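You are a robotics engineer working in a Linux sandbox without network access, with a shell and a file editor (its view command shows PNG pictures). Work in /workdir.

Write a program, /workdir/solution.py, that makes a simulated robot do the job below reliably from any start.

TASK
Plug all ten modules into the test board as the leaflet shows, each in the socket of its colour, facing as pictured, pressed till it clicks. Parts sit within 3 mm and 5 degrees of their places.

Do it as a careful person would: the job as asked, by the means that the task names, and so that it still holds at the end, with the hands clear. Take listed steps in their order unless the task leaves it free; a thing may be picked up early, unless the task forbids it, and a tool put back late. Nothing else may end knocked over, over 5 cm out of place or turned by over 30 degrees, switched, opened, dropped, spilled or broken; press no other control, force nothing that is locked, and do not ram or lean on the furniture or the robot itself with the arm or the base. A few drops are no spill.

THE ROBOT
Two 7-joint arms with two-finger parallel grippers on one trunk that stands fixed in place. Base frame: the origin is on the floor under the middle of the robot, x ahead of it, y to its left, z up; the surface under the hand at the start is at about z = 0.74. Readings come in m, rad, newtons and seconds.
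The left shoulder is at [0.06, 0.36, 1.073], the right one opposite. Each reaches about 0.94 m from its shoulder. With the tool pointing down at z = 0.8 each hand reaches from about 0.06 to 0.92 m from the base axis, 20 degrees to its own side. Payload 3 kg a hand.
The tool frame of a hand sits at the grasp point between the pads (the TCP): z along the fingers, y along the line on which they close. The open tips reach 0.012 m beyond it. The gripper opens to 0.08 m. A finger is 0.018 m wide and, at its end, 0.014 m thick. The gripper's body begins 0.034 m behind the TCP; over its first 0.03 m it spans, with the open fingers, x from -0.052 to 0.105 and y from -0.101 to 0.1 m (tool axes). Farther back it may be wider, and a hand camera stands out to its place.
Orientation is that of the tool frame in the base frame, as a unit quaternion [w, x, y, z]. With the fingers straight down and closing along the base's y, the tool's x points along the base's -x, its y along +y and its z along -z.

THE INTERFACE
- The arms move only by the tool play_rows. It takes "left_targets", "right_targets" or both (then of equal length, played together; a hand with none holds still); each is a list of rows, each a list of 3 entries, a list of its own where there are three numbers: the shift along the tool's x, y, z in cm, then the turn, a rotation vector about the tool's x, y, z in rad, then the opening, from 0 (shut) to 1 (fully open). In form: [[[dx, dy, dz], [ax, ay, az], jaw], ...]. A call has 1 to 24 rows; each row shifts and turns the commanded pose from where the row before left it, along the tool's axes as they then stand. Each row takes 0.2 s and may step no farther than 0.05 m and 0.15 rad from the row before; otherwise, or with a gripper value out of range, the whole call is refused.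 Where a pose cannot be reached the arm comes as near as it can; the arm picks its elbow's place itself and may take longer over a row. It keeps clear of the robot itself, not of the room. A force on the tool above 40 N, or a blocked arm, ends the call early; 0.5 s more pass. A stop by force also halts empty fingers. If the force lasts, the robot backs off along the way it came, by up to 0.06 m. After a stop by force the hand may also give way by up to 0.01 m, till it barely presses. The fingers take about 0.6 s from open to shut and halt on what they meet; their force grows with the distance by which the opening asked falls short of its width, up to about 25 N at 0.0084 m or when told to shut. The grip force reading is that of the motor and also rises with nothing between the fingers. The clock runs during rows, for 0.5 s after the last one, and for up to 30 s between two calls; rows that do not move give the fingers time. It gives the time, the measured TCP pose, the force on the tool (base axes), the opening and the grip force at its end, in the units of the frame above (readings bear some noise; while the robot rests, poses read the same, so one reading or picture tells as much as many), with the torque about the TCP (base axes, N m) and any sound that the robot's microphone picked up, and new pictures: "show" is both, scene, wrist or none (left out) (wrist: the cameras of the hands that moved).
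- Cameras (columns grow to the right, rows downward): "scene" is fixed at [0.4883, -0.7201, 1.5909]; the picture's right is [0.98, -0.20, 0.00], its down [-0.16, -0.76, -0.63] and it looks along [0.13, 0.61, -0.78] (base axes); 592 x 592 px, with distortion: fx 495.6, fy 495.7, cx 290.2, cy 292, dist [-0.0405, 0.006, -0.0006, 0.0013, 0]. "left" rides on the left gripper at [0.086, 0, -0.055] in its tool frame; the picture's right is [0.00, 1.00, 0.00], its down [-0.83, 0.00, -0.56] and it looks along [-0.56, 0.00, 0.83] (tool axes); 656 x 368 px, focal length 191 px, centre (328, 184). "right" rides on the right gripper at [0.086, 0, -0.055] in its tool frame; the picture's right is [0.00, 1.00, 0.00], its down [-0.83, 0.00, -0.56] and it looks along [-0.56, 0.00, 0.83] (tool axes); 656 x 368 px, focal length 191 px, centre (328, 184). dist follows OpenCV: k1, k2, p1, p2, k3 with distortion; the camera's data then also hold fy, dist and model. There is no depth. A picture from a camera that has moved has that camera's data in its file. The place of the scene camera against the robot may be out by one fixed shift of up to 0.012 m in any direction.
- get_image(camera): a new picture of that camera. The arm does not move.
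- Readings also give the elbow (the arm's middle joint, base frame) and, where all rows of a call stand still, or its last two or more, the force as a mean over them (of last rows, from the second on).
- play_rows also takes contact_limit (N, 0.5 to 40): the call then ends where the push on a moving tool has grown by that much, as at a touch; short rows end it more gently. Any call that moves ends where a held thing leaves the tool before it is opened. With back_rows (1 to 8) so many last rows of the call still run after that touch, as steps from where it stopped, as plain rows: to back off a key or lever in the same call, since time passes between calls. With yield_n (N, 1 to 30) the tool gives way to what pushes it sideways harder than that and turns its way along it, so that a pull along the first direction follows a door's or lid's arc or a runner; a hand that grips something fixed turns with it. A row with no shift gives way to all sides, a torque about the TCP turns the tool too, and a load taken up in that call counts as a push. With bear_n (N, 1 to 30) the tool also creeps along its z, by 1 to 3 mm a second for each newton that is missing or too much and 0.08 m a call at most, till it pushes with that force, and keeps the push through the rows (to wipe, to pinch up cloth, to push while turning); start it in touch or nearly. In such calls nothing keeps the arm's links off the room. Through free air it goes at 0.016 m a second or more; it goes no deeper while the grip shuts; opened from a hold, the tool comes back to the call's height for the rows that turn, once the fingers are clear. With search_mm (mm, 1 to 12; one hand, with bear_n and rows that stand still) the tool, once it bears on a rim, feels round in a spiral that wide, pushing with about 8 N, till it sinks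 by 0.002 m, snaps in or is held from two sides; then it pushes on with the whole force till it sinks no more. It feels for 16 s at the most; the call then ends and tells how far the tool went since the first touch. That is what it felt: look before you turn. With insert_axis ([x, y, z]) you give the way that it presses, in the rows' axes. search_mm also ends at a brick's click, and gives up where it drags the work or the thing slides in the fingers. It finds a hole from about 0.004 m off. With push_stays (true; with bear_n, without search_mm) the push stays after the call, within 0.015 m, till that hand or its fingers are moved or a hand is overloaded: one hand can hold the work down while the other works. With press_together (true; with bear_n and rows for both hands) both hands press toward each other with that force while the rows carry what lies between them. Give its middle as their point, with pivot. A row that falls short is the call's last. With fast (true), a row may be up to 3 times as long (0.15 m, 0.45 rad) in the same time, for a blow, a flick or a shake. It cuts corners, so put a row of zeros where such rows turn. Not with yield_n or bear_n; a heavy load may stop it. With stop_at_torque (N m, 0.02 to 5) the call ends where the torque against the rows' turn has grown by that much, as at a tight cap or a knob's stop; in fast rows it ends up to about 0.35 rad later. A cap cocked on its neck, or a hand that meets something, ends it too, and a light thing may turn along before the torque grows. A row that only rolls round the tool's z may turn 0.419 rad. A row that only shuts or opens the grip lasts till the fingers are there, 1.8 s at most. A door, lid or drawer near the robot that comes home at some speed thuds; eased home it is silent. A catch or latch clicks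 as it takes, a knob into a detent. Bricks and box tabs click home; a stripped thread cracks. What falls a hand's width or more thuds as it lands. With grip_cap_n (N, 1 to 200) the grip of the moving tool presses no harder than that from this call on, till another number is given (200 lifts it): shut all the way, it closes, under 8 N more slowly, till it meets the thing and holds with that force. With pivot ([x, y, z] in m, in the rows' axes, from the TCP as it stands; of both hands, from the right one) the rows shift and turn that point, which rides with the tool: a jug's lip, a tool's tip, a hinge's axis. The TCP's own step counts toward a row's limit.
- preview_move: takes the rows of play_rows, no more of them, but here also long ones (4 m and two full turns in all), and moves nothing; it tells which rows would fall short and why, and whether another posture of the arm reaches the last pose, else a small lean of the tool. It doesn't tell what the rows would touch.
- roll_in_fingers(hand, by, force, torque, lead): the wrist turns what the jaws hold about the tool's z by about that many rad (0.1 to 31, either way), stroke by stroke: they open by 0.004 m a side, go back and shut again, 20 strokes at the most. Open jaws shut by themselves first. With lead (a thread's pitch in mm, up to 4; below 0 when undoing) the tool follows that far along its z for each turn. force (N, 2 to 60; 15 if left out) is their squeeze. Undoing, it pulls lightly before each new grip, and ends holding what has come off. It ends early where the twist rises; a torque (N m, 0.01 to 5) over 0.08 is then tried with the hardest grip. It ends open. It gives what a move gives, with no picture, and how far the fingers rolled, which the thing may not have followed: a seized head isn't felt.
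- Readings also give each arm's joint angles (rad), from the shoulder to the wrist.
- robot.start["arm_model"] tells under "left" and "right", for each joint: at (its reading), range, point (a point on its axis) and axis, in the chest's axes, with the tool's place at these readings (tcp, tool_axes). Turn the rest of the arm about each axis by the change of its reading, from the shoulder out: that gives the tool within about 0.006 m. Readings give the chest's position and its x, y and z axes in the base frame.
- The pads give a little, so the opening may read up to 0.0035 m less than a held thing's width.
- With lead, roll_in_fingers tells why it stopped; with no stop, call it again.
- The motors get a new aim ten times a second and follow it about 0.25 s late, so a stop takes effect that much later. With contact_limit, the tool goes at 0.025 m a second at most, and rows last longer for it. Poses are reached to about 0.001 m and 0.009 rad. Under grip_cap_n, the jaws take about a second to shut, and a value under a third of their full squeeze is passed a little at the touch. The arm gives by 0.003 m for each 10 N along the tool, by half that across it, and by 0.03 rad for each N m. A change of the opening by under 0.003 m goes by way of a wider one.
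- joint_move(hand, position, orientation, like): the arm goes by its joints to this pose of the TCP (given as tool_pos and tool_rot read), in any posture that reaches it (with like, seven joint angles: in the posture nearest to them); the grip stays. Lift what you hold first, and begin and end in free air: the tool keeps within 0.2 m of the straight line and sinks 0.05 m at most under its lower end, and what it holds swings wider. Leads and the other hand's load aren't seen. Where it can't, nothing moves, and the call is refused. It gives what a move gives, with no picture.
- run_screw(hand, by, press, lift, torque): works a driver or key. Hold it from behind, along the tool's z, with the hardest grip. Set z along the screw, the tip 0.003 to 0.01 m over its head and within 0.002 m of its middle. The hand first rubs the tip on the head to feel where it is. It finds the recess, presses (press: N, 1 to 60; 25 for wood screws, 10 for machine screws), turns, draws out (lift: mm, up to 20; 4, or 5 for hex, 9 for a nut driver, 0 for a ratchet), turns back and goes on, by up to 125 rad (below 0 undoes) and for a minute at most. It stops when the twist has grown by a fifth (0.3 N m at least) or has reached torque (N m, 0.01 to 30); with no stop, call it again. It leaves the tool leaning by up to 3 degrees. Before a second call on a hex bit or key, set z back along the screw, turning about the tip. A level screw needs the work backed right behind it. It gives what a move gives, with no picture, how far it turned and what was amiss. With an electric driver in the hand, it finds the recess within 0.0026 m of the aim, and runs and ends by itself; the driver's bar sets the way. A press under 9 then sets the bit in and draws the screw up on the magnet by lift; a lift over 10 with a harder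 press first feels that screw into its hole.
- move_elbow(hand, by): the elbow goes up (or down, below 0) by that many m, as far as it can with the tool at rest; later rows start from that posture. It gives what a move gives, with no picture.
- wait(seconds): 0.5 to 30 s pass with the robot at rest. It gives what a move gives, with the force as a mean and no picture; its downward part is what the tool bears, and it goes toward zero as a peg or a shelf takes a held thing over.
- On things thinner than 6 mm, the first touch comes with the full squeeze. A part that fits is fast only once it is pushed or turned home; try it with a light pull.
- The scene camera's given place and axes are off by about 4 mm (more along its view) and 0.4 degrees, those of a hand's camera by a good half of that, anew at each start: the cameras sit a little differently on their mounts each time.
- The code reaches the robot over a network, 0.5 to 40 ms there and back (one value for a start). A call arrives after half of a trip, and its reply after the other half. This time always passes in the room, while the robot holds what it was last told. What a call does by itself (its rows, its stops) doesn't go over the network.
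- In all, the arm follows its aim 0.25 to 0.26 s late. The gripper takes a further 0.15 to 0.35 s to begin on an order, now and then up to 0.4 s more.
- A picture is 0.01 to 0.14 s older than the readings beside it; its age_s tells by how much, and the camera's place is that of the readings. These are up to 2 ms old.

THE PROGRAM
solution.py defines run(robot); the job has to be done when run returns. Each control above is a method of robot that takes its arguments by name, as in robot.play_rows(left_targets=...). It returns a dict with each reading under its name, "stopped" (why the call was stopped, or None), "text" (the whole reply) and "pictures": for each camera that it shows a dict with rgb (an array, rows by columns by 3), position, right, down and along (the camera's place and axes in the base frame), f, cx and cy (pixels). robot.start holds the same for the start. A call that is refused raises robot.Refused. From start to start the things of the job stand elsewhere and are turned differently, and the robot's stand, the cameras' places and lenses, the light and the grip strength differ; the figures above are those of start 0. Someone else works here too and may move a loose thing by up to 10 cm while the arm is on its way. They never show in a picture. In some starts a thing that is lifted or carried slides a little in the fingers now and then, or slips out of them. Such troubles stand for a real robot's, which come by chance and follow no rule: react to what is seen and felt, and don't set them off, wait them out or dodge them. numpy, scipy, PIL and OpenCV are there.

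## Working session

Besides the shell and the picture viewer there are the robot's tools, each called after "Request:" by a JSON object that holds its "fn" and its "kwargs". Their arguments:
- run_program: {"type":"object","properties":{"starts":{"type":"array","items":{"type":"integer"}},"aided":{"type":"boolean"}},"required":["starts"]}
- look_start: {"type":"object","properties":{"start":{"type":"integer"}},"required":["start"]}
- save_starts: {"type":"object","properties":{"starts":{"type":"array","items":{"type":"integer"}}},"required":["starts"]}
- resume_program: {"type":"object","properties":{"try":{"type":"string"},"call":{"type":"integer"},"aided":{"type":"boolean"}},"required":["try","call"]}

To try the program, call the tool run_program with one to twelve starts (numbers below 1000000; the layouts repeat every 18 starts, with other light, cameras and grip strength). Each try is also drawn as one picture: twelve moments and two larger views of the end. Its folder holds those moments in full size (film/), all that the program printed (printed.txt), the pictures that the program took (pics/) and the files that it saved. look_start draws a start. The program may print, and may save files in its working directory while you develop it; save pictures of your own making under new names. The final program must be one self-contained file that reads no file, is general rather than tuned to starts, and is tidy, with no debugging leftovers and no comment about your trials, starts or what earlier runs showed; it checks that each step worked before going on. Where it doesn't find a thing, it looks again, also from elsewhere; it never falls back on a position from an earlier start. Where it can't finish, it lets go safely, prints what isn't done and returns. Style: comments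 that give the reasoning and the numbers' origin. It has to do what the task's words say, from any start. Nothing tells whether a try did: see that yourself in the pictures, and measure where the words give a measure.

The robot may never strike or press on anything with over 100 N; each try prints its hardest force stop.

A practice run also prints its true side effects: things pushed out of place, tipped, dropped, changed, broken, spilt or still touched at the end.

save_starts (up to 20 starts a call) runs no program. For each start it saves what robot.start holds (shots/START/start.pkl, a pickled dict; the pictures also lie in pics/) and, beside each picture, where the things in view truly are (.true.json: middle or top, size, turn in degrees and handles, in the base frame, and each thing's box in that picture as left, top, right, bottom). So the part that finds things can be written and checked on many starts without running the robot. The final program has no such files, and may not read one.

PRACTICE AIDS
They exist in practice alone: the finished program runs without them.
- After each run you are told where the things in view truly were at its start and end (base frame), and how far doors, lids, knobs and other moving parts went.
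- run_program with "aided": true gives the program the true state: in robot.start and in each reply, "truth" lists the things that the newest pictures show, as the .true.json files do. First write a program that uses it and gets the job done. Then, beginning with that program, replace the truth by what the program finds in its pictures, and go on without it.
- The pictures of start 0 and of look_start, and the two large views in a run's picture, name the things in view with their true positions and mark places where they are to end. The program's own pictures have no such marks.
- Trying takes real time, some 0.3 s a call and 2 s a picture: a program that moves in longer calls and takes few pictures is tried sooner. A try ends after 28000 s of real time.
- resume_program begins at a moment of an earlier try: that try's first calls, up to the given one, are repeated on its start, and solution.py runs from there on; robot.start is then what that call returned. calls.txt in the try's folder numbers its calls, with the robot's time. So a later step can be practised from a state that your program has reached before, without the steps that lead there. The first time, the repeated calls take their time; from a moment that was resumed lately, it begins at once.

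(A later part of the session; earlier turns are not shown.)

```bash
cd /workdir; ls; ls src dev runs | head -100; cat mk.sh; wc -l src/*; cat /tmp/mon.txt | tail -5
```

```text
__pycache__
dev
m0.png
m1.png
mk.sh
pics
runs
shots
solution.py
src
start0
tab.py
v.png
v1.png
v2.png
v3.png
dev:
L
am.py
am2.py
ba.py
brd.py
cache
col.pkl
collect_main.py
colours.py
colstat.py
data.py
dbg1.py
dbg2.py
dbg3.py
em.py
env.py
faces.py
fing.py
fit.py
fitboard.py
fitmods.py
fitunder.py
geo.py
handmask.py
he11.npy
hooks.py
jl.py
lab.pkl
label.py
lay.py
laypic.py
leaf.py
lib0.py
m11.pkl
models.py
mods.py
mon.sh
mont.py
off.py
orb.py
orth.py
ortho.py
paintfit.py
perhand.py
pock.py
purp.py
show.py
showmod.py
showodds.py
tbench.py
tconf.py
tfix.py
tmap.py
tmod.py
tones.py
tplan.py
truefit.py
tsp2.py
tsp3.py
tspots.py
x_flip.py
yel.py

runs:
002_start1
004_start9
005_start11
006_start11
007_start11
008_start29
009_start29
010_start108
010_start109
010_start124
011_start110
011_start111
011_start112
011_start113
011_start114
011_start115
011_start116
011_start117
012_start118
012_start119
012_start120
012_start121
012_start122
012_start123
012_start125
012_start126
012_start127
012_start133
012_start142
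013_start12
013_start2
014_start180
014_start183
014_start186
014_start188
#!/bin/sh
# mk.sh: final program; mk.sh dev [extra]: with logging hooks
cd /workdir
if [ "$1" = dev ]; then cat src/*.py dev/hooks.py $2 > solution.py; else cat src/*.py > solution.py; fi
python -m py_compile solution.py && wc -l solution.py
  144 src/a_geometry.py
  110 src/b_models.py
  515 src/c_vision.py
  180 src/d_hand.py
  397 src/e_plan.py
  377 src/f_job.py
 1723 totalcat: /tmp/mon.txt: No such file or directory
```

```bash
cd /workdir; cat src/d_hand.py
```

```text
# ---------------------------------------------------------------------- arms

DOWN = np.diag([-1.0, 1.0, -1.0])  # the tool pointing down, its camera on the robot's side
OPEN = 80  # mm
TOUCH = 3.0  # N; well over the force reading's noise, and too little to harm anything
PULL = 6  # N; a light pull, which a latch holds
PUSH = 25  # N; the stiffest latches need more than 15, and the pads hold about this much


class Setback(Exception):
    """A step did not go as planned; look again and plan anew."""


def attitude(yaw, lean=(0, 0, 0)):
    return turn(lean) @ turn(np.multiply.outer(yaw, Z)) @ DOWN


def lean_angle(T):
    return np.arccos(np.clip(-T[..., 2, 2], -1, 1))


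def angle_between(A, B):
    """The angle of the turn that leads from one pose to the other."""
    return np.arccos(np.clip(((A[..., :3, :3] * B[..., :3, :3]).sum((-1, -2)) - 1) / 2, -1, 1))


def near_angle(angle, to):
    return (angle - to + np.pi) % (2 * np.pi) - np.pi + to


def square_to(v, axis):
    """The direction of what is left of v square to the axis."""
    return unit(v - axis * (v * axis).sum(-1, keepdims=True))


def raised(T, by):
    return pose(T[..., :3, 3] + np.multiply.outer(by, Z), T[..., :3, :3])


def glide(stations):
    """Poses through stations (place, lean, yaw), easing at each, within the limits of a row."""
    steps = [stations[0]]
    for a, b in zip(stations, stations[1:]):
        d = b - a
        rows = max(np.linalg.norm(d[:3]) / 0.04, (np.linalg.norm(d[3:6]) + abs(d[6])) / 0.14)
        t = np.linspace(0, 1, 1 + int(np.ceil(1.5 * rows)))[1:]  # easing peaks at 1.5 times the mean
        steps += list(a + np.outer(t * t * (3 - 2 * t), d))
    steps = np.array(steps)
    return pose(steps[:, :3], attitude(steps[:, 6], steps[:, 3:6]))


class Hand:
    """One arm with its gripper and camera."""

    def __init__(self, robot, side):
        self.robot, self.side, self.reply = robot, side, robot.start
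        self.sign = 1 if side == "left" else -1
        model = robot.start["arm_model"][side]
        self.shoulder = np.add(robot.start["chest position"], model["point"][0])
        self.mid_roll = np.mean(model["range"][6])
        self.home = pose((0.40, 0.42 * self.sign, 1.04), DOWN)
        # Calibration: how the camera really sits, the readings' offset, the colour gains.
        self.mount, self.offset, self.balance = np.eye(4), np.zeros(3), np.ones(3)
        self.opening = OPEN
        self.load = None  # the module that it holds
        self.grip = None  # the tool's pose in that module's frame

    def read(self, name):
        return np.array(self.reply[f"{self.side}_{name}"])

    @property
    def pose(self):
        rotation = Rotation.from_quat(np.roll(self.read("tool_rot"), -1))
        return pose(self.read("tool_pos") + self.offset, rotation.as_matrix())

    def empty(self):
        return self.read("gripper_width") < 2 * MM

    def look(self):
        return View(self, self.robot.get_image(camera=self.side)["pictures"][self.side])

    def wrist(self, T):
        """The wrist's place at these poses, and about how the last joint would stand.

        From the arm model: the wrist lies 207 mm up the tool and 88 mm to the shoulder's side.
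        """
        x, z = T[..., :3, 0], T[..., :3, 2]
        top = T[..., :3, 3] - 0.207 * z
        side = square_to(self.shoulder - top, z)
        roll = self.sign * np.arctan2((np.cross(x, side) * z).sum(-1), (x * side).sum(-1))
        return top + 0.088 * side, near_angle(roll, self.mid_roll)

    def strain(self, T):
        """Zero for easy poses, about one at the arm's limits, infinite beyond them.

        The arm spans 719 mm to the wrist, and its last joint turns 2.86 rad either way. The
        wrist turns over where the tool comes into line with the arm.
        """
        wrist, roll = self.wrist(T)
        spare = 0.719 - np.linalg.norm(wrist - self.shoulder, axis=-1)
        twist = abs(roll - self.mid_roll)
        bend = np.arccos((unit(T[..., :3, 3] - self.shoulder) * T[..., :3, 2]).sum(-1))
        upright = np.cross(T[..., :3, 3] - self.shoulder, Z)
        turned_over = (np.cross(T[..., :3, 3] - wrist, T[..., :3, 2]) * unit(upright)).sum(-1) > -0.02
        strain = (np.clip(1 - spare / 0.04, 0, None) + np.clip((twist - 2.0) / 0.6, 0, None)
                  + np.clip(abs(bend - 1.1) - 0.5, 0, None) * 2)
        beyond = (spare < 0) | (twist > 2.8) | turned_over | (self.sign * T[..., 1, 3] < -0.22)
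        return np.where(beyond, np.inf, strain)

    def station(self, T, roll=None):
        """A pose as place, lean and yaw, with the yaw wound the way that the wrist can turn."""
        lean = unit(np.cross(-Z, T[:3, 2])) * lean_angle(T)
        flat = turn(-lean) @ T[:3, :3] @ DOWN
        wrist, likely = self.wrist(T)
        x, y, _ = wrist - self.shoulder
        wound = np.arctan2(y, x) + self.sign * (likely if roll is None else roll)
        return np.r_[T[:3, 3], lean, near_angle(np.arctan2(flat[1, 0], flat[0, 0]), wound)]

    def here(self):
        return self.station(self.pose, self.read("joint angles")[6])

    def rows(self, poses):
        poses = np.array([self.pose, *poses])
        return [[(step[:3, 3] * 100).tolist(), turn_vector(step[:3, :3]).tolist(), self.opening / OPEN]
                for step in inverse(poses[:-1]) @ poses[1:]]

    def can_follow(self, *paths):
        """Asks the robot whether the arm can follow these paths, one after the other."""
        poses = [T for path in paths
                 for T in path[np.linspace(0, len(path) - 1, 1 + 24 // len(paths))[1:].astype(int)]]
        try:
            reply = self.robot.preview_move(**{self.side + "_targets": self.rows(poses)})
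        except self.robot.Refused:
            return False
        return "every row is in reach" in reply["text"]

    def play(self, poses=(), rest=3, **options):
        """Runs through the poses, then rests for some rows. Tells why it stopped, if it did."""
        rows = self.rows(poses) + [[[0, 0, 0], [0, 0, 0], self.opening / OPEN]] * rest
        for first in range(0, len(rows), 24):
            self.reply = self.robot.play_rows(**{self.side + "_targets": rows[first:first + 24]}, **options)
            if self.load and self.empty():
                raise Setback(f"the {self.load.kind.name} module has left the fingers")
            if self.reply["stopped"]:
                return self.reply["stopped"]
        return None

    def set_opening(self, mm):
        self.opening = mm
        self.play()

    def feel_to(self, goal, limit=TOUCH):
        """Goes slowly and straight to the goal. Tells whether it got there without a touch."""
        start, end = self.here(), self.station(goal)
        end[6] = near_angle(end[6], start[6])
        return not self.play(glide([start, end]), contact_limit=limit)

    def settle(self, goal):
        """As feel_to. The arm stops up to 2 mm beside its aim; further moves take that out."""
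        for _ in range(4):
            off = np.linalg.norm(self.pose[:3, 3] - goal[:3, 3])
            if off < 0.6 * MM and angle_between(self.pose, goal) < 0.45 * DEG:
                break
            if not self.feel_to(goal):
                return False
        return np.linalg.norm(self.pose[:3, 3] - goal[:3, 3]) < 2 * MM

    def push(self, **options):
        """Pushes straight down. Tells whether a latch was heard to click."""
        self.play(rest=8, bear_n=PUSH, insert_axis=(-self.pose[2, :3]).tolist(), **options)
        return "snap" in self.reply["text"]

    def straighten(self):
        """At home, unwinds a shoulder that has turned over; left so, it runs into its limits."""
        if abs(self.read("joint angles")[2]) > 0.4:
            with contextlib.suppress(self.robot.Refused):
                self.reply = self.robot.joint_move(hand=self.side, position=self.home[:3, 3].tolist(),
                                                   orientation=[0, 0, 1, 0], like=[0, 0, 0, 2.4, 0, 0.8, 0])
```

```bash
cd /workdir; cat src/e_plan.py
```

```text
# ------------------------------------------------------------------ clearance

ORIGIN = GRID[0, 0] * (1, 1, 0)  # of the height maps; they cover the grid in cells of 1 mm
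CRUISE = 70 * MM  # over the table; plugged modules stand 53 mm high
WRIST = 60 * MM * spread(400)[200:]  # the underside of the wrist's housing


def stamp(heights, shape, T):
    """Raises a height map to the shape's top."""
    corners = (carry(T, shape.corners) - ORIGIN)[:, :2] / MM
    (i0, j0), (i1, j1) = np.clip([corners.min(0), corners.max(0) + 1], 0, heights.shape).astype(int)
    cells = np.stack(np.meshgrid(np.arange(i0, i1), np.arange(j0, j1), [0], indexing="ij"), -1)
    starts = carry(inverse(T), ORIGIN + cells.reshape(-1, 3) * MM + (TABLE + 1) * Z)
    tops = 1 - shape.entries(starts, -T[2:3, :3]).min(1).reshape(cells.shape[:2])
    heights[i0:i1, j0:j1] = np.maximum(heights[i0:i1, j0:j1], tops)


def surface_points(solids, step):
    """Points about a step apart all over the solids, with their corners."""
    points = []
    for triangle in np.concatenate([solid.triangles for solid in solids]):
        n = int(2 * np.linalg.norm(np.ptp(triangle, axis=0)) / step) + 1
        points += list(np.array([(i, j, n - i - j) for i in range(n + 1) for j in range(n + 1 - i)]) @ triangle / n)
    _, kept = np.unique(np.round(np.array(points) / step), axis=0, return_index=True)
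    return np.vstack([solid.corners for solid in solids] + [np.array(points)[kept]])


@functools.lru_cache(None)
def finger_points(inner, outer):
    return surface_points(hand_shape(inner, outer).solids[3:], 4 * MM)


BODY_POINTS = surface_points(hand_shape(OPEN, OPEN).solids[:3], 11 * MM)


def headroom(heights, P, points):
    """How far the points, at each of the poses P, stay above a height map."""
    parts = []
    for part in np.array_split(np.float32(P), 1 + len(P) // 1000):
        world = carry(part, np.float32(points))
        under = sample(heights, (world - np.float32(ORIGIN))[..., 1::-1] * 1000, cv2.INTER_NEAREST)
        parts.append((world[..., 2] - TABLE - under).min(-1))
    return np.concatenate(parts)


class Relief:
    """The heights of everything on the table, widened by what the poses may be off.

    A hand that is clear of a height map can also come and go straight up and down.
    """

    def __init__(self, ground, things=()):
        heights = ground.copy()
        for shape, T in things:
            stamp(heights, shape, T)
        self.tight, self.roomy = (cv2.dilate(heights, round_brush(mm)) for mm in (2, 7))

    def squeeze(self, hand, P, inner, outer):
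        """A cost for how closely the hand passes things at these poses; infinite if it touches."""
        fingers = finger_points(inner, outer)
        cost, tips = np.full(len(P), np.inf), headroom(self.tight, P, fingers)
        free = tips > 0.3 * MM
        P = P[free]
        body = np.minimum(headroom(self.roomy, P, BODY_POINTS),
                          headroom(self.roomy, pose(hand.wrist(P)[0]), WRIST))
        cost[free] = (np.clip(1 - tips[free] / (3 * MM), 0, None) + np.clip(1 - body / (10 * MM), 0, None)
                      + 0.6 * (headroom(self.roomy, P, fingers) < 0) + np.where(body > 0.5 * MM, 0, np.inf))
        return cost


def aloft(hand, P, height=CRUISE):
    """The poses, raised where the hand or its load would hang lower than that over the table."""
    corners = hand_shape(0, OPEN).corners
    if hand.load:
        corners = np.vstack([corners, carry(inverse(hand.grip), hand.load.kind.hull)])
    return raised(P, np.maximum(TABLE + height - carry(P, corners)[..., 2].min(-1), 0))


def route(hand, relief, start, goal):
    """A path from a station to above the goal at a safe height, or None.

    Where the leaflet is in the way of a turning hand, or the arm is too short for it, the hand
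    comes back toward the robot to turn.
    """
    ends = [start, hand.station(goal)]
    for height, pull in itertools.product((CRUISE, CRUISE + 0.04), (0, 0.06, 0.12, 0.2)):
        a, b = (np.r_[aloft(hand, glide([end])[0], height)[:3, 3], end[3:]] for end in ends)
        via = [end - np.r_[unit((end[:3] - hand.shoulder) * (1, 1, 0)) * pull, 0, 0, 0, 0] for end in (a, b)]
        across = aloft(hand, glide([a, *via, b]), height)
        spare = 0.719 - np.linalg.norm(hand.wrist(across)[0] - hand.shoulder, axis=-1)
        if spare[1:].min(initial=1) > 0 and np.isfinite(relief.squeeze(hand, across[1:], 0, OPEN)).all():
            return np.concatenate([glide([start, a]), across[1:]])
    return None


def cheapest(cost, P, count=5):
    """Indices of the cheapest poses, leaving out those that are turned much like an earlier one."""
    cost = cost.copy()
    for _ in range(count):
        if np.isfinite(cost).any():
            k = cost.argmin()
            yield k
            cost[angle_between(P, P[k]) < 14 * DEG] = np.inf


def shortlist(cost, count):
    """Indices of at most so many of the lowest finite costs."""
    return np.argsort(cost)[:min(count, np.isfinite(cost).sum())]


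# ------------------------------------------------------------------ the bench

class Module:
    """A module that has been found; sure tells whether its facing is beyond doubt."""

    def __init__(self, kind, T, sure):
        self.kind, self.pose, self.sure = kind, T, sure
        self.socket = None  # once it is plugged
        self.judged = False  # whether it has been decided if it must be moved early
        self.moved = False  # whether the robot has put it where it is

    @property
    def middle(self):
        return carry(self.pose, self.kind.middle[None])[0]


class Bench:
    """What is known of the things on the table."""

    def __init__(self):
        self.board = self.leaflet = self.region = None
        self.fixtures, self.modules = [], []
        self.ground = np.zeros(np.multiply(GRID.shape[:2], round(CELL / MM)), np.float32)

    def seat(self, socket):
        """The pose of a module that is plugged into this socket."""
        return self.board @ pose((socket[0] * MM, socket[1] * MM, SEAT))

    def loose(self, kind=None):
        return [m for m in self.modules if m.socket is None and kind in (None, m.kind)]

    def plugged(self):
        return [m for m in self.modules if m.socket]

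    def vacant(self, kind):
        return [s for s in kind.sockets if all(m.socket != s for m in self.modules)]

    def missing(self):
        return [kind for kind in KINDS if len(self.loose(kind)) < len(self.vacant(kind))]

    def knows(self, place, within):
        """Whether a known module stands at this place, seen from above."""
        return any(np.linalg.norm((m.middle - place)[:2]) < within for m in self.modules)

    def relief(self, without=None, filled=()):
        """The relief without one module, and with more sockets (kind, socket) taken as filled."""
        return Relief(self.ground, [(m.kind.shape, m.pose) for m in self.modules if m is not without]
                      + [(kind.shape, self.seat(socket)) for kind, socket in filled])

    def sight(self, view, place=None, without=None, margin=7):
        """A view read for what is at a place: known modules before it hide it, the rest are backdrop."""
        reach = np.inf if place is None else np.linalg.norm(place - view.eye)
        before, behind = [(LEAFLET, self.leaflet)], list(self.fixtures)
        for module in self.modules:
            if module is not without:
                near = np.linalg.norm(module.middle - view.eye) < reach
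                (before if near else behind).append((module.kind.shape, module.pose))
        return Sight(view, behind, before, margin)

    def shows(self, views):
        """Whether the fixtures are where these views show them. Right fits get 0.4 to 0.7."""
        sights = [Sight(view) for view in views]
        return bool(self.fixtures) and all(edge_support(sights, *fixture) > 0.25 for fixture in self.fixtures)

    def find_fixtures(self, views):
        """Finds the mat, the leaflet, the board and the holders in the views of a survey."""
        sights = [Sight(view) for view in views]
        mat, self.leaflet = find_mat(sights), find_leaflet(sights)
        free = mat & ~in_rectangle(GRID, self.leaflet, (-400, 400), (0, 400))
        green = [np.clip(s.odds("green") - np.maximum(s.odds("grey"), 0), 0, None) for s in sights]
        self.board = find_plate(sights, from_above(sights, green, 16 * MM) * free, BOARD, BOARD.solids[1])
        for module in self.plugged():
            module.pose = self.seat(module.socket)
        self.fixtures = [(BOARD, self.board)]
        grey = from_above(sights, [s.odds("grey") for s in sights], 6 * MM)
        for holder in HOLDERS:
            free &= ~covered(*self.fixtures[-1])
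            self.fixtures.append((holder, find_plate(sights, np.where(free, grey, -1), holder, holder.solids[0])))
        self.map_out(sights, mat)

    def calibrate(self, views, hands):
        """Fits the cameras' mounts and the hands' offsets so that all views agree on the board."""
        fit_edges([Sight(view) for view in views], BOARD, self.board, FLAT,
                  (8, 6, 5, 4, 3, 3, 2, 2, 1.5, 1.5), hands)

    def map_out(self, sights, mat):
        """Maps the heights of all but the modules, and the region where modules can lie.

        Anything broad that is not known, like the stock bin, counts as 100 mm high, and all
        beside and behind the mat as a wall.
        """
        known = np.any([covered(*thing) for thing in self.fixtures + [(LEAFLET, self.leaflet)]], 0)
        strange = from_above(sights, [ODD + 4 - s.likelihood("mat") for s in sights], 0) > 0
        clutter = ndimage.binary_opening(strange & ~grown(known, 12), round_brush(10))
        heights = np.where(mat, 0.1 * clutter, 0.5) * (GRID[..., 0] > 0.36)
        reach = np.hypot(GRID[..., 0] - 0.06, abs(GRID[..., 1]) - 0.36) < 0.92  # from the shoulders
        self.region = (ndimage.binary_erosion(mat & ~clutter, round_brush(12)) & reach
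                       & ~covered(LEAFLET, self.leaflet))
        self.ground = cv2.resize(np.float32(heights), self.ground.shape[::-1], interpolation=cv2.INTER_NEAREST)
        stamp(self.ground, LEAFLET, self.leaflet @ pose((0, -10 * MM, 0)))  # its pose is the least sure
        for shape, T in self.fixtures:
            stamp(self.ground, shape, T)

    def rest(self, kind, T):
        """The pose, put exactly upright if it nearly is and the module leans on nothing."""
        tilt = np.arccos(np.clip(T[2, 2], -1, 1))
        upright = T @ pose(kind.middle) @ pose(rotation=turn(unit(np.cross(Z, T[2, :3])) * tilt)) @ pose(-kind.middle)
        levels = TABLE + np.array([0, 6, 16]) * MM  # the mat, a plate, the board or a pocket's rim
        gaps = levels - upright[2, 3]
        if tilt > 8 * DEG or abs(gaps).min() > 2 * MM:
            return T
        upright = raised(upright, gaps[abs(gaps).argmin()])
        body = kind.shape.points[kind.shape.points[:, 2] > 8.9 * MM]
        return upright if tilt < 3 * DEG or headroom(self.relief().tight, upright[None], body) > 0 else T


# ------------------------------------------------------------------- planning

Plan = collections.namedtuple("Plan", "cost hand module grip opening socket")

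PAD = np.array([(x, 0, z) for x in range(-8, 9, 2) for z in range(-5, 12, 2)]) * MM  # 4 mm2 each
MOST_LEAN = 66 * DEG  # beyond this the wrist comes too near the table
RELEASE = 6  # mm by which the fingers open to let go
# How a module may be put down, and at what cost: upright, or on a side on the way to that.
STANCES = [(0, np.eye(3))] + [(8, turn(s * axis * np.pi / 2)) for s in (-1, 1) for axis in (X, Y)]


def held_width(kind, grip):
    """The width in mm that the fingers close on."""
    return round(2 * float(abs(grip[:3, 1]) @ kind.body[1]) / MM)


@functools.lru_cache(None)
def grips(kind, axis):
    """The ways to hold a module across its x or y (0, 1): tool poses in the module's frame,
    the pads' area of contact in mm2, and how far its middle lies beside the pin's axis."""
    beside, height, pitch = (a.ravel() for a in np.meshgrid(
        np.arange(-24, 25, 2) * MM, np.arange(8, 45, 2) * MM, np.arange(-180, 180, 5) * DEG))
    G = pose(np.stack([beside, 0 * beside, height], 1), DOWN @ turn(np.outer(pitch, Y)))
    x, _, z = np.moveaxis(carry(np.float32(G), np.float32(PAD)), -1, 0)
    touch = (abs(x) < kind.body[1, 1 - axis]) & (kind.body[0, 2] < z) & (z < kind.body[1, 2])
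    area = 4 * touch.sum(1)
    offset = abs((x * touch).sum(1)) * 4 / np.maximum(area, 1)
    G, area, offset = (a[area >= 40] for a in (G, area, offset))
    G = np.concatenate([pose(rotation=turn(Z * np.pi * (half + (1 - axis) / 2))) @ G for half in (0, 1)])
    fits = carry(inverse(G), kind.hull)[..., 2].min(1) > -31 * MM  # the palm is 34 mm up
    return G[fits], np.tile(area, 2)[fits], np.tile(offset, 2)[fits]


def stood(kind, R):
    """The module's pose when it rests on the table in this rotation, its middle over the origin."""
    return pose(-(R @ kind.middle) * (1, 1, 0) + (TABLE - (kind.hull @ R[2]).min()) * Z, R)


def stance_costs(kind, G):
    """For each stance and grip, the cost of putting the module down so on the open mat.

    The last stance is the last resort: anyhow, with the tool straight down.
    """
    corners, costs = hand_shape(0, OPEN).corners, []
    for cost, R in STANCES:
        P = stood(kind, R) @ G
        room = (P[:, 2, :3] @ corners.T).min(1) + P[:, 2, 3] - TABLE
        cost = cost + (lean_angle(P) / (50 * DEG)) ** 2 + np.clip(1 - room / (6 * MM), 0, None)
        costs.append(np.where((room > 1 * MM) & (lean_angle(P) < MOST_LEAN), cost, np.inf))
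    return np.array(costs + [np.full(len(G), 16)])


class Planner:
    """Chooses where to look from, how to grip and where to put down, by adding up costs."""

    def __init__(self, bench, hands):
        self.bench, self.hands = bench, hands
        self.failed = []  # tool poses at which a grip went wrong

    def pick_costs(self, hand, relief, module, G, cost):
        """Adds the cost of picking the module up to each grip's, and gives the openings (mm).

        The fingers pass 8 mm to each side of the module, or 4 mm where there is no room.
        """
        P, width = module.pose @ G, held_width(module.kind, G[0])
        cost = cost + hand.strain(P) + (lean_angle(P) / (40 * DEG)) ** 2
        for T in self.failed:
            cost += 2 * ((angle_between(P, T) < 20 * DEG) & (np.linalg.norm(P[:, :3, 3] - T[:3, 3], axis=1) < 0.01))
        corners = hand_shape(width, width + 8).corners
        cost[headroom(relief.tight, P, corners) < 0] = np.inf
        best, squeeze = shortlist(cost, 1500), np.full((2, len(G)), np.inf)
        squeeze[0, best] = relief.squeeze(hand, P[best], width, width + 16)
        squeeze[1, best] = relief.squeeze(hand, P[best], width, width + 8) + 0.3
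        return cost + squeeze.min(0), width + 16 - 8 * squeeze.argmin(0)

    def plug_plans(self, module, sockets, filled=()):
        """Ways to take the module straight into one of the sockets, once others are filled.

        To bear the push, the pads must hold it well, right over its pin and nearly from above.
        """
        kind, relief, plans = module.kind, self.bench.relief(module), []
        later = self.bench.relief(module, filled) if filled else relief
        over = np.array([raised(self.bench.seat(socket), RIM - SEAT + 1 * MM) for socket in sockets])
        sockets = list(itertools.compress(sockets, headroom(relief.tight, over, kind.shape.points) > 0))
        for hand, axis in itertools.product(self.hands, (0, 1)):
            G, area, offset = grips(kind, axis)
            firm = (area >= 110) & (offset < 2.5 * MM) & (lean_angle(G) < 31 * DEG)
            G, width = G[firm], held_width(kind, G[0])
            cost = 150 / area[firm] + 0.2 * offset[firm] / MM + (lean_angle(G) / (20 * DEG)) ** 2
            cost, opening = self.pick_costs(hand, later, module, G, cost)
            for socket in sockets:
                P = self.bench.seat(socket) @ G
                total = cost + hand.strain(P) + 0.05 * abs(hand.wrist(P)[1] - hand.wrist(module.pose @ G)[1])
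                best = np.isfinite(total)
                # The module may slide 2 mm up between the pads under the push.
                total[best] += relief.squeeze(hand, raised(P[best], -2 * MM), width, width + RELEASE)
                plans += [Plan(total[k], hand, module, G[k], opening[k], socket) for k in cheapest(total, P, 3)]
        return plans

    def move_plans(self, module):
        """Ways to take the module to the open mat, upright if that can be done in one go."""
        relief, plans = self.bench.relief(module), []
        for axis in (0, 1):
            G, area, offset = grips(module.kind, axis)
            cost = 150 / area + 0.03 * offset / MM + stance_costs(module.kind, G).min(0)
            usable = lean_angle(module.pose @ G) < MOST_LEAN
            G, cost = G[usable], cost[usable]
            for hand in self.hands if len(G) else ():
                total, opening = self.pick_costs(hand, relief, module, G, cost)
                plans += [Plan(total[k], hand, module, G[k], opening[k], None) for k in cheapest(total, G)]
        return plans

    def berths(self, hand):
        """Poses at which to put down what the hand holds, best first.

        They lie well away from other things, near the middle that both hands reach, and turned
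        like the board, so that the wrist can follow from there to the socket.
        """
        kind, relief = hand.load.kind, self.bench.relief()
        stances = [R for _, R in STANCES] + [DOWN @ hand.grip[:3, :3].T]
        stance = stood(kind, stances[stance_costs(kind, hand.grip[None]).argmin()])
        stance = aloft(hand, stance @ hand.grip, 0) @ inverse(hand.grip)
        room = cv2.distanceTransform(np.uint8(relief.tight < 1 * MM), cv2.DIST_L2, 5)[::4, ::4] * MM
        usable = (self.bench.region & (room > 45 * MM) & (GRID[..., 0] > 0.38))[::5, ::5]
        spots, room = GRID[::5, ::5][usable] * (1, 1, 0), room[::5, ::5][usable]
        yaws = np.arange(-180, 180, 15) * DEG
        T = pose(spots[:, None], turn(np.outer(yaws, Z)) @ self.bench.board[:3, :3]) @ stance
        cost = (4 * np.linalg.norm(spots - (0.52, 0, 0), axis=1) + np.clip(1 - room / 0.08, 0, None))[:, None]
        T, cost = T.reshape(-1, 4, 4), (cost + 0.15 * abs(yaws)).ravel()
        cost += hand.strain(T @ hand.grip)
        width = round(float(hand.read("gripper_width")) / MM)
        best = shortlist(cost, 3000)
        T, cost = T[best], cost[best] + relief.squeeze(hand, raised(T[best], 1 * MM) @ hand.grip, width, width + 16)
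        return [T[k] for k in cheapest(cost, T, 8)]

    def presses(self, hand, module):
        """Tool poses, best first, with the shut finger tips on a plugged module, over its pin."""
        kind, relief = module.kind, self.bench.relief()
        top = kind.shape.points[abs(kind.shape.points[:, 0]) < 6.5 * MM, 2].max()
        aside, yaw, pitch = (a.ravel() for a in np.meshgrid(
            (0, -5 * MM), np.arange(4) * np.pi / 2, np.arange(-20, 21, 10) * DEG))
        tip = np.outer(-np.sign(pitch) * 6.5 * MM, X) + 12.3 * MM * Z  # a leaning tip bears on its edge
        P = module.pose @ pose(np.outer(aside, X) + top * Z, attitude(yaw) @ turn(np.outer(pitch, Y))) @ pose(-tip)
        cost = hand.strain(P) + 2 * abs(pitch) + (aside != 0) + relief.squeeze(hand, raised(P, 3 * MM), 0, 0)
        return list(P[shortlist(cost, 8)])

    def viewpoints(self, hand, relief, target, views, distance):
        """Tool poses, best first, that show the target from other sides than the views do."""
        leans = [(0, 0, 0)] + [(lean * np.cos(a), lean * np.sin(a), 0)
                               for lean in (20 * DEG, 40 * DEG) for a in np.arange(8) * np.pi / 4]
        R = np.concatenate([attitude(np.arange(24) * 15 * DEG, lean) for lean in leans])
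        sides = np.array([(np.sin(z) * np.cos(a), np.sin(z) * np.sin(a), np.cos(z))
                          for z in np.radians([25, 40, 52]) for a in np.arange(12) * 30 * DEG])
        seen = -sides @ (R @ LENS[:3, :3])  # the target's direction in the camera's frame
        row = seen[..., 1] / seen[..., 2]
        i, j = np.nonzero((seen[..., 2] > 0.7) & (-0.65 < row) & (row < 0.12))  # above the fingers
        R, sides, centred = R[i], sides[j], seen[i, j, 2]
        P = pose(target + sides * distance - R @ LENS[:3, 3], R)
        back = (aloft(hand, P)[:, 2, 3] - P[:, 2, 3]) / sides[:, 2]
        P[:, :3, 3] += sides * back[:, None]
        rays = pose(target, np.eye(3) * sides[:, None])
        hidden = headroom(relief.tight, rays, np.outer(np.arange(30, 150, 4) * MM, (1, 1, 1))) < 0
        cost = (hand.strain(P) + 0.15 * abs(hand.wrist(P)[1] - hand.read("joint angles")[6]) + 0.6 * lean_angle(P)
                + 1 - centred + 10 * back + abs(sides[:, 2] - 0.77) + 1.5 * hidden)
        for view in views:
            cost += 2 * np.clip(sides @ unit(view.eye - target), 0, 1) ** 3
        best = shortlist(cost, 600)
        P, cost = P[best], cost[best] + 2 * relief.squeeze(hand, raised(P[best], -10 * MM), 0, OPEN)
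        return [P[k] for k in cheapest(cost, P, 8)]
```

```bash
cd /workdir; cat src/f_job.py
```

```text
# -------------------------------------------------------------------- the job

# Where a survey's camera goes (x, y to the hand's own side, yaw in degrees), 230 mm over the
# table. It looks ahead and down, so the last three look back on what the others see from afar.
SURVEY = [(0.42, 0.40, 0), (0.42, 0.13, 0), (0.71, 0.13, 0), (0.71, 0.40, 0),
          (0.87, 0.40, 180), (0.87, 0.13, 180), (0.60, 0.27, 180)]
CLOSE = 0.145  # from here a pixel is 0.76 mm, and the hand still clears the modules


class Stuck(Exception):
    """The job cannot be finished."""


class Job:
    """Takes one step at a time, each chosen from what is known then and checked afterwards."""

    def __init__(self, robot):
        self.hands = [Hand(robot, side) for side in ("left", "right")]
        self.bench = Bench()
        self.planner = Planner(self.bench, self.hands)
        self.out = list(self.hands)  # the hands that are not at home
        self.leads = []  # places where a module was last known to be
        self.doubted = []  # all such places so far
        self.surveys = 0
        self.misses = 0  # failed insertions in a row

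    # Moving

    def park(self, but=None):
        for hand in [hand for hand in self.out if hand is not but]:
            self.travel(hand, [hand.home])
            hand.straighten()
            self.out.remove(hand)

    def turn_to(self, hand):
        """One hand works at a time; the other waits at home."""
        self.park(but=hand)
        self.out = [hand]

    def travel(self, hand, goals, relief=None):
        """Takes the hand above the first of the goals that it can get to, and gives that goal."""
        relief = relief or self.bench.relief()
        for goal in goals:
            path = route(hand, relief, hand.here(), goal)
            if path is not None and hand.can_follow(np.array([*path, goal])):
                if hand.play(path):
                    raise Setback(f"the {hand.side} arm was stopped on its way")
                return goal
        raise Setback(f"the {hand.side} arm finds no way")

    def rise(self, hand):
        hand.feel_to(aloft(hand, hand.pose, CRUISE - 10 * MM), PULL)

    # Looking

    def look_at(self, place, count, earlier=(), hand=None, distance=CLOSE):
        """So many views of a place, each from another side."""
        if hand is None:  # in the middle either hand will do, so the one that is out stays
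            hand = max(self.hands, key=lambda hand: hand.sign * place[1] + 0.1 * (hand in self.out))
        self.turn_to(hand)
        views, relief = list(earlier), self.bench.relief()
        for _ in range(count):
            self.travel(hand, self.planner.viewpoints(hand, relief, place, views, distance), relief)
            views.append(hand.look())
        return views

    def survey(self):
        """Looks over the whole table. Each further survey looks from other places."""
        bench, views = self.bench, []
        if self.surveys == 6:
            raise Stuck("not everything could be found")
        self.surveys += 1
        for hand in self.hands:
            self.turn_to(hand)
            hand.opening, first = OPEN, len(views)
            for x, y, yaw in SURVEY:
                dx, dy, twist = DICE.uniform(-1, 1, 3) * (0.04, 0.06, 35) * (self.surveys > 1)
                R = attitude((yaw + twist) * DEG)
                place = np.array([x - abs(dx), y * hand.sign + dy, TABLE + 0.23])
                with contextlib.suppress(Setback):
                    self.travel(hand, [pose(place - R @ LENS[:3, 3], R)])
                    views.append(hand.look())
            if len(views) == first:
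                raise Setback(f"the {hand.side} arm could not look round")
            hand.balance = white_balance(views[first:])
        if not bench.shows(views):
            bench.find_fixtures(views)
            close = [view for hand in self.hands[::-1]
                     for view in self.look_at(bench.board[:3, 3] + 20 * MM * Z, 4, hand=hand, distance=0.16)]
            bench.calibrate(views + close, self.hands)
            bench.find_fixtures(views + close)
            if not bench.shows(views):
                bench.fixtures = []
                raise Setback("the board or a holder was not made out")
        self.explore(views)

    def explore(self, views):
        """Looks closely at whatever in these views has the colours of a missing module."""
        bench = self.bench
        if not bench.missing():
            return
        # The paints left out are too much like steel, shadow or the board's print.
        paints = {paint for kind in bench.missing() for paint in kind.paints} - {"pin", "metal", "stripe", "gold"}
        spots = list(unexplained([bench.sight(view) for view in views], paints, bench.region))
        wanted = sum(len(bench.vacant(kind)) - len(bench.loose(kind)) for kind in bench.missing())
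        for spot in sorted(spots[:wanted], key=lambda spot: -spot[1]) + spots[wanted:wanted + 2 + 2 * self.surveys]:
            if bench.missing() and not bench.knows(spot, 15 * MM):
                with contextlib.suppress(Setback):
                    self.recognise(self.look_at(spot, 3), spot, KINDS)

    def recognise(self, views, spot, kinds, expected=None):
        """Adds the module that these views show at the spot to the bench, and gives it, or None.

        An expected module lends its facing if the views leave that in doubt.
        """
        bench, module = self.bench, None
        for _ in range(3):  # a neighbour may be found first; once known, it is left out
            sights = [bench.sight(view, spot) for view in views]
            found = [(matcher, matcher.search(spot)) for matcher in (Matcher(kind, sights) for kind in kinds)]
            matcher, T = max(found, key=lambda pair: pair[0].score(pair[1][None], True))
            kind, middle = matcher.kind, carry(T, matcher.kind.middle[None])[0]
            beside = np.linalg.norm((middle - spot)[:2])
            if beside > 10 * MM:
                T = matcher.search(middle)
            if not matcher.believes(T) or bench.knows(middle, 10 * MM):
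                break
            T, sure = matcher.facing(T)
            like = apart(kind, T @ QUARTERS, expected.pose) if expected else np.inf
            if not sure and np.min(like) < 10 * MM:
                T, sure = fit_edges(sights, kind.shape, T @ QUARTERS[like.argmin()], FREE), expected.sure
            else:
                while not sure and len(views) < 5:
                    views = self.look_at(middle, 1, views)
                    T, sure = Matcher(kind, [bench.sight(view, middle) for view in views]).facing(T)
            module = Module(kind, bench.rest(kind, T), sure)
            bench.modules.append(module)
            if beside < 20 * MM or expected or not bench.missing():
                break
        return module

    def follow_lead(self, spot):
        views = self.look_at(spot, 3)
        self.recognise(views, spot, KINDS)
        self.explore(views)

    def confirm(self, hand, module):
        """Looks whether someone has moved the module. A closer look at its place overrules this."""
        if all(np.linalg.norm(module.middle - place) > 3 * MM for place in self.doubted):
            sight = self.bench.sight(hand.look(), module.middle, module, margin=3)
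            if not Matcher(module.kind, [sight]).confirms(module.pose):
                self.doubt(module, "is not where it was")

    def doubt(self, module, why):
        self.bench.modules.remove(module)
        self.leads.append(module.middle)
        self.doubted.append(module.middle)
        raise Setback(f"the {module.kind.name} module {why}")

    # Handling

    def pick(self, plan):
        """Grips the module and lifts it."""
        hand, module = plan.hand, plan.module
        goal, width = module.pose @ plan.grip, held_width(module.kind, plan.grip)
        # The fingers come down along the faces that they grip, from 10 mm over the module.
        up = square_to(Z, goal[:3, 1])
        gap = carry(module.pose, module.kind.hull)[:, 2].max() - carry(goal, finger_points(0, OPEN))[:, 2].min()
        hover = pose(up * (gap + 10 * MM) / up[2]) @ goal
        hand.opening = plan.opening
        self.travel(hand, [hover])
        hand.settle(hover)
        self.confirm(hand, module)
        if hand.settle(goal):
            hand.set_opening(0)
        if hand.opening or abs(hand.read("gripper_width") / MM - width) > 3.5:
            self.planner.failed.append(goal)
            hand.set_opening(plan.opening)
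            hand.feel_to(hover, PULL)
            self.doubt(module, "could not be gripped")
        self.bench.modules.remove(module)
        hand.load, hand.grip = module, plan.grip
        if not hand.feel_to(raised(hand.pose, 12 * MM), PULL):
            self.planner.failed.append(goal)
            self.let_go(hand)
            self.bench.modules.append(module)
            self.doubt(module, "is caught")

    def bring(self, hand, places, gap):
        """Holds the module so far over the first of the places that it can, and gives that place."""
        place = self.travel(hand, [T @ hand.grip for T in places]) @ inverse(hand.grip)
        hand.settle(raised(place, gap) @ hand.grip)
        return place

    def let_go(self, hand):
        hand.load = None
        hand.set_opening(float(hand.read("gripper_width")) / MM + RELEASE)
        hand.feel_to(raised(hand.pose, 35 * MM), PULL)

    def put_down(self, hand):
        """Puts the module down on the open mat, and looks how it has come to rest."""
        module = hand.load
        module.pose = self.bring(hand, self.planner.berths(hand), 15 * MM)
        hand.settle(raised(module.pose, 3 * MM) @ hand.grip)
        for depth in np.arange(2.5, -6, -0.7):  # short steps end gently
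            if not hand.feel_to(raised(module.pose, depth * MM) @ hand.grip, 1.5):
                break
        self.let_go(hand)
        self.leads.append(module.middle)
        hand.opening = OPEN
        found = self.recognise(self.look_at(module.middle, 3), module.middle, [module.kind], module)
        if found:
            found.moved = True
            self.leads.pop()

    def plug(self, hand, socket):
        """Presses the held module into the socket till it clicks."""
        module, seat = hand.load, self.bench.seat(socket)
        for search in (4, 8):  # mm; the wider search is for a module that has slid in the fingers
            self.bring(hand, [seat], RIM - SEAT + 10 * MM)
            hand.settle(raised(seat, RIM - SEAT + 1.5 * MM) @ hand.grip)
            clicked = hand.push(search_mm=search)
            if clicked or not hand.feel_to(raised(hand.pose, 12 * MM), PULL):
                self.let_go(hand)
                module.pose, module.socket, self.misses = seat, socket, 0
                self.bench.modules.append(module)
                if not clicked:
                    self.press_home(module)
                print(f"{module.kind.name} module plugged")
                return
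        # The pin fits one way only, so a facing that was in doubt is now taken to be another.
        if not module.sure:
            hand.grip = QUARTERS[1 if np.ptp(module.kind.body[1, :2]) == 0 else 2] @ hand.grip
        module.sure = False
        self.misses += 1
        raise Setback(f"the {module.kind.name} module did not go in")

    def press_home(self, module):
        """Presses on a plugged module with the finger tips, and feels whether it is down."""
        options = [(hand, self.planner.presses(hand, module)) for hand in self.hands]
        hand, goals = max(options, key=lambda option: (bool(option[1]), option[0].sign * module.middle[1]))
        self.turn_to(hand)
        hand.opening = 0
        goal = self.travel(hand, goals)
        hand.settle(raised(goal, 8 * MM))
        if not hand.feel_to(raised(goal, -4 * MM)):
            hand.push()
        proud = hand.pose[2, 3] - goal[2, 3]
        self.rise(hand)
        hand.set_opening(OPEN)
        if abs(proud) > 2.5 * MM:
            self.doubt(module, "does not sit in its socket")

    # Deciding

    def carry_out(self, plans):
        """Does the best of the plans that the arm can follow. Tells whether there was one."""
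        relief = self.bench.relief()
        for plan in sorted(plans, key=lambda plan: plan.cost)[:10]:
            hand, goals = plan.hand, [plan.module.pose @ plan.grip]
            self.turn_to(hand)
            goals += [self.bench.seat(plan.socket) @ plan.grip] if plan.socket else []
            starts = [hand.here(), hand.station(goals[0])]
            paths = [route(hand, relief, start, goal) for start, goal in zip(starts, goals)]
            if all(path is not None for path in paths) and hand.can_follow(
                    *(np.array([*path, goal]) for path, goal in zip(paths, goals))):
                self.pick(plan)
                self.plug(hand, plan.socket) if plan.socket else self.put_down(hand)
                return True
        return False

    def clear_round(self, place, but):
        """Moves a loose module away from near the place. Tells whether one could be moved."""
        near = [m for m in self.bench.loose() if m is not but and np.linalg.norm(m.middle - place) < 0.13]
        return any(self.carry_out(self.planner.move_plans(module))
                   for module in sorted(near, key=lambda m: np.linalg.norm(m.middle - place)))

    def judge(self, module):
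        """Moves a module now if it could not be plugged in one go when its turn comes.

        Later the plugged modules, which stand higher than the loose ones, may be in the way.
        """
        module.judged, kind = True, module.kind
        filled = [(earlier, socket) for earlier in KINDS[:KINDS.index(kind) + 1] for socket in earlier.sockets]
        if not self.planner.plug_plans(module, kind.sockets, filled):
            self.carry_out(self.planner.move_plans(module))

    def plug_next(self, kind):
        """Plugs a module of this kind, or makes that easier."""
        modules, sockets = self.bench.loose(kind), self.bench.vacant(kind)
        if self.carry_out([plan for module in modules for plan in self.planner.plug_plans(module, sockets)]):
            return
        for module in modules:
            if (module.moved and self.clear_round(self.bench.seat(sockets[0])[:3, 3], module)
                    or self.carry_out(self.planner.move_plans(module))
                    or self.clear_round(module.middle, module)):
                return
        raise Stuck(f"there is no way to grip the {kind.name} module")

    def inspect(self):
        """Looks at both halves of the board, and presses on whatever is not seen to sit right."""
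        bench = self.bench
        halves = carry(bench.board, np.array([(-50, 0, 35), (50, 0, 35)]) * MM)
        views = [view for half in halves for view in self.look_at(half, 3)]
        for module in bench.plugged():
            if not sits([bench.sight(view, module.middle, module, 3) for view in views], module.kind, module.pose):
                self.press_home(module)

    def step(self):
        """Does the next thing that is due. Tells whether the job is done."""
        bench = self.bench
        holding = [hand for hand in self.hands if hand.load]
        due = [kind for kind in KINDS if bench.vacant(kind)]
        unjudged = [m for m in bench.loose() if not m.judged and bench.vacant(m.kind)]
        if holding:
            self.put_down(holding[0])
        elif self.leads:
            self.follow_lead(self.leads.pop())
        elif self.misses > 2:  # the board may have been moved
            self.misses = 0
            self.survey()
        elif not bench.fixtures or bench.missing() and (self.surveys < 2 or not bench.loose(due[0])):
            self.survey()
        elif unjudged:
            self.judge(unjudged[0])
        elif due:
            self.plug_next(due[0])
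        else:
            self.inspect()
            return True
        return False

    def recover(self):
        """After a setback, notes where a module was lost and gets the hands off the table."""
        for hand in self.out:
            if hand.load and hand.empty():
                hand.load = None
                self.leads.append(np.r_[hand.pose[:2, 3], TABLE + 18 * MM])
            self.rise(hand)
            if not hand.load:
                hand.set_opening(OPEN)

    def work(self):
        setbacks = 0
        for _ in range(150):  # a job without setbacks takes up to 40 steps
            try:
                if setbacks:
                    self.recover()
                setbacks = 0
                if self.step():
                    return
            except Setback as why:
                print(f"setback: {why}")
                setbacks = 1
        raise Stuck("too many setbacks")

    def leave(self):
        """Lets go of anything still held, as low as can be, and takes the hands home."""
        for hand in self.hands:
            if hand.load:
                with contextlib.suppress(Setback):
                    hand.feel_to(raised(hand.pose, TABLE - hand.pose[2, 3]))
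                self.let_go(hand)
        with contextlib.suppress(Setback):
            self.park()


def run(robot):
    job = Job(robot)
    try:
        job.work()
        print("all ten modules are plugged")
    except (Stuck, robot.Refused) as why:
        left = [kind.name for kind in KINDS for _ in job.bench.vacant(kind)]
        print(f"not finished ({why}); not plugged: {', '.join(left) or 'none, but not inspected'}")
    job.leave()
```

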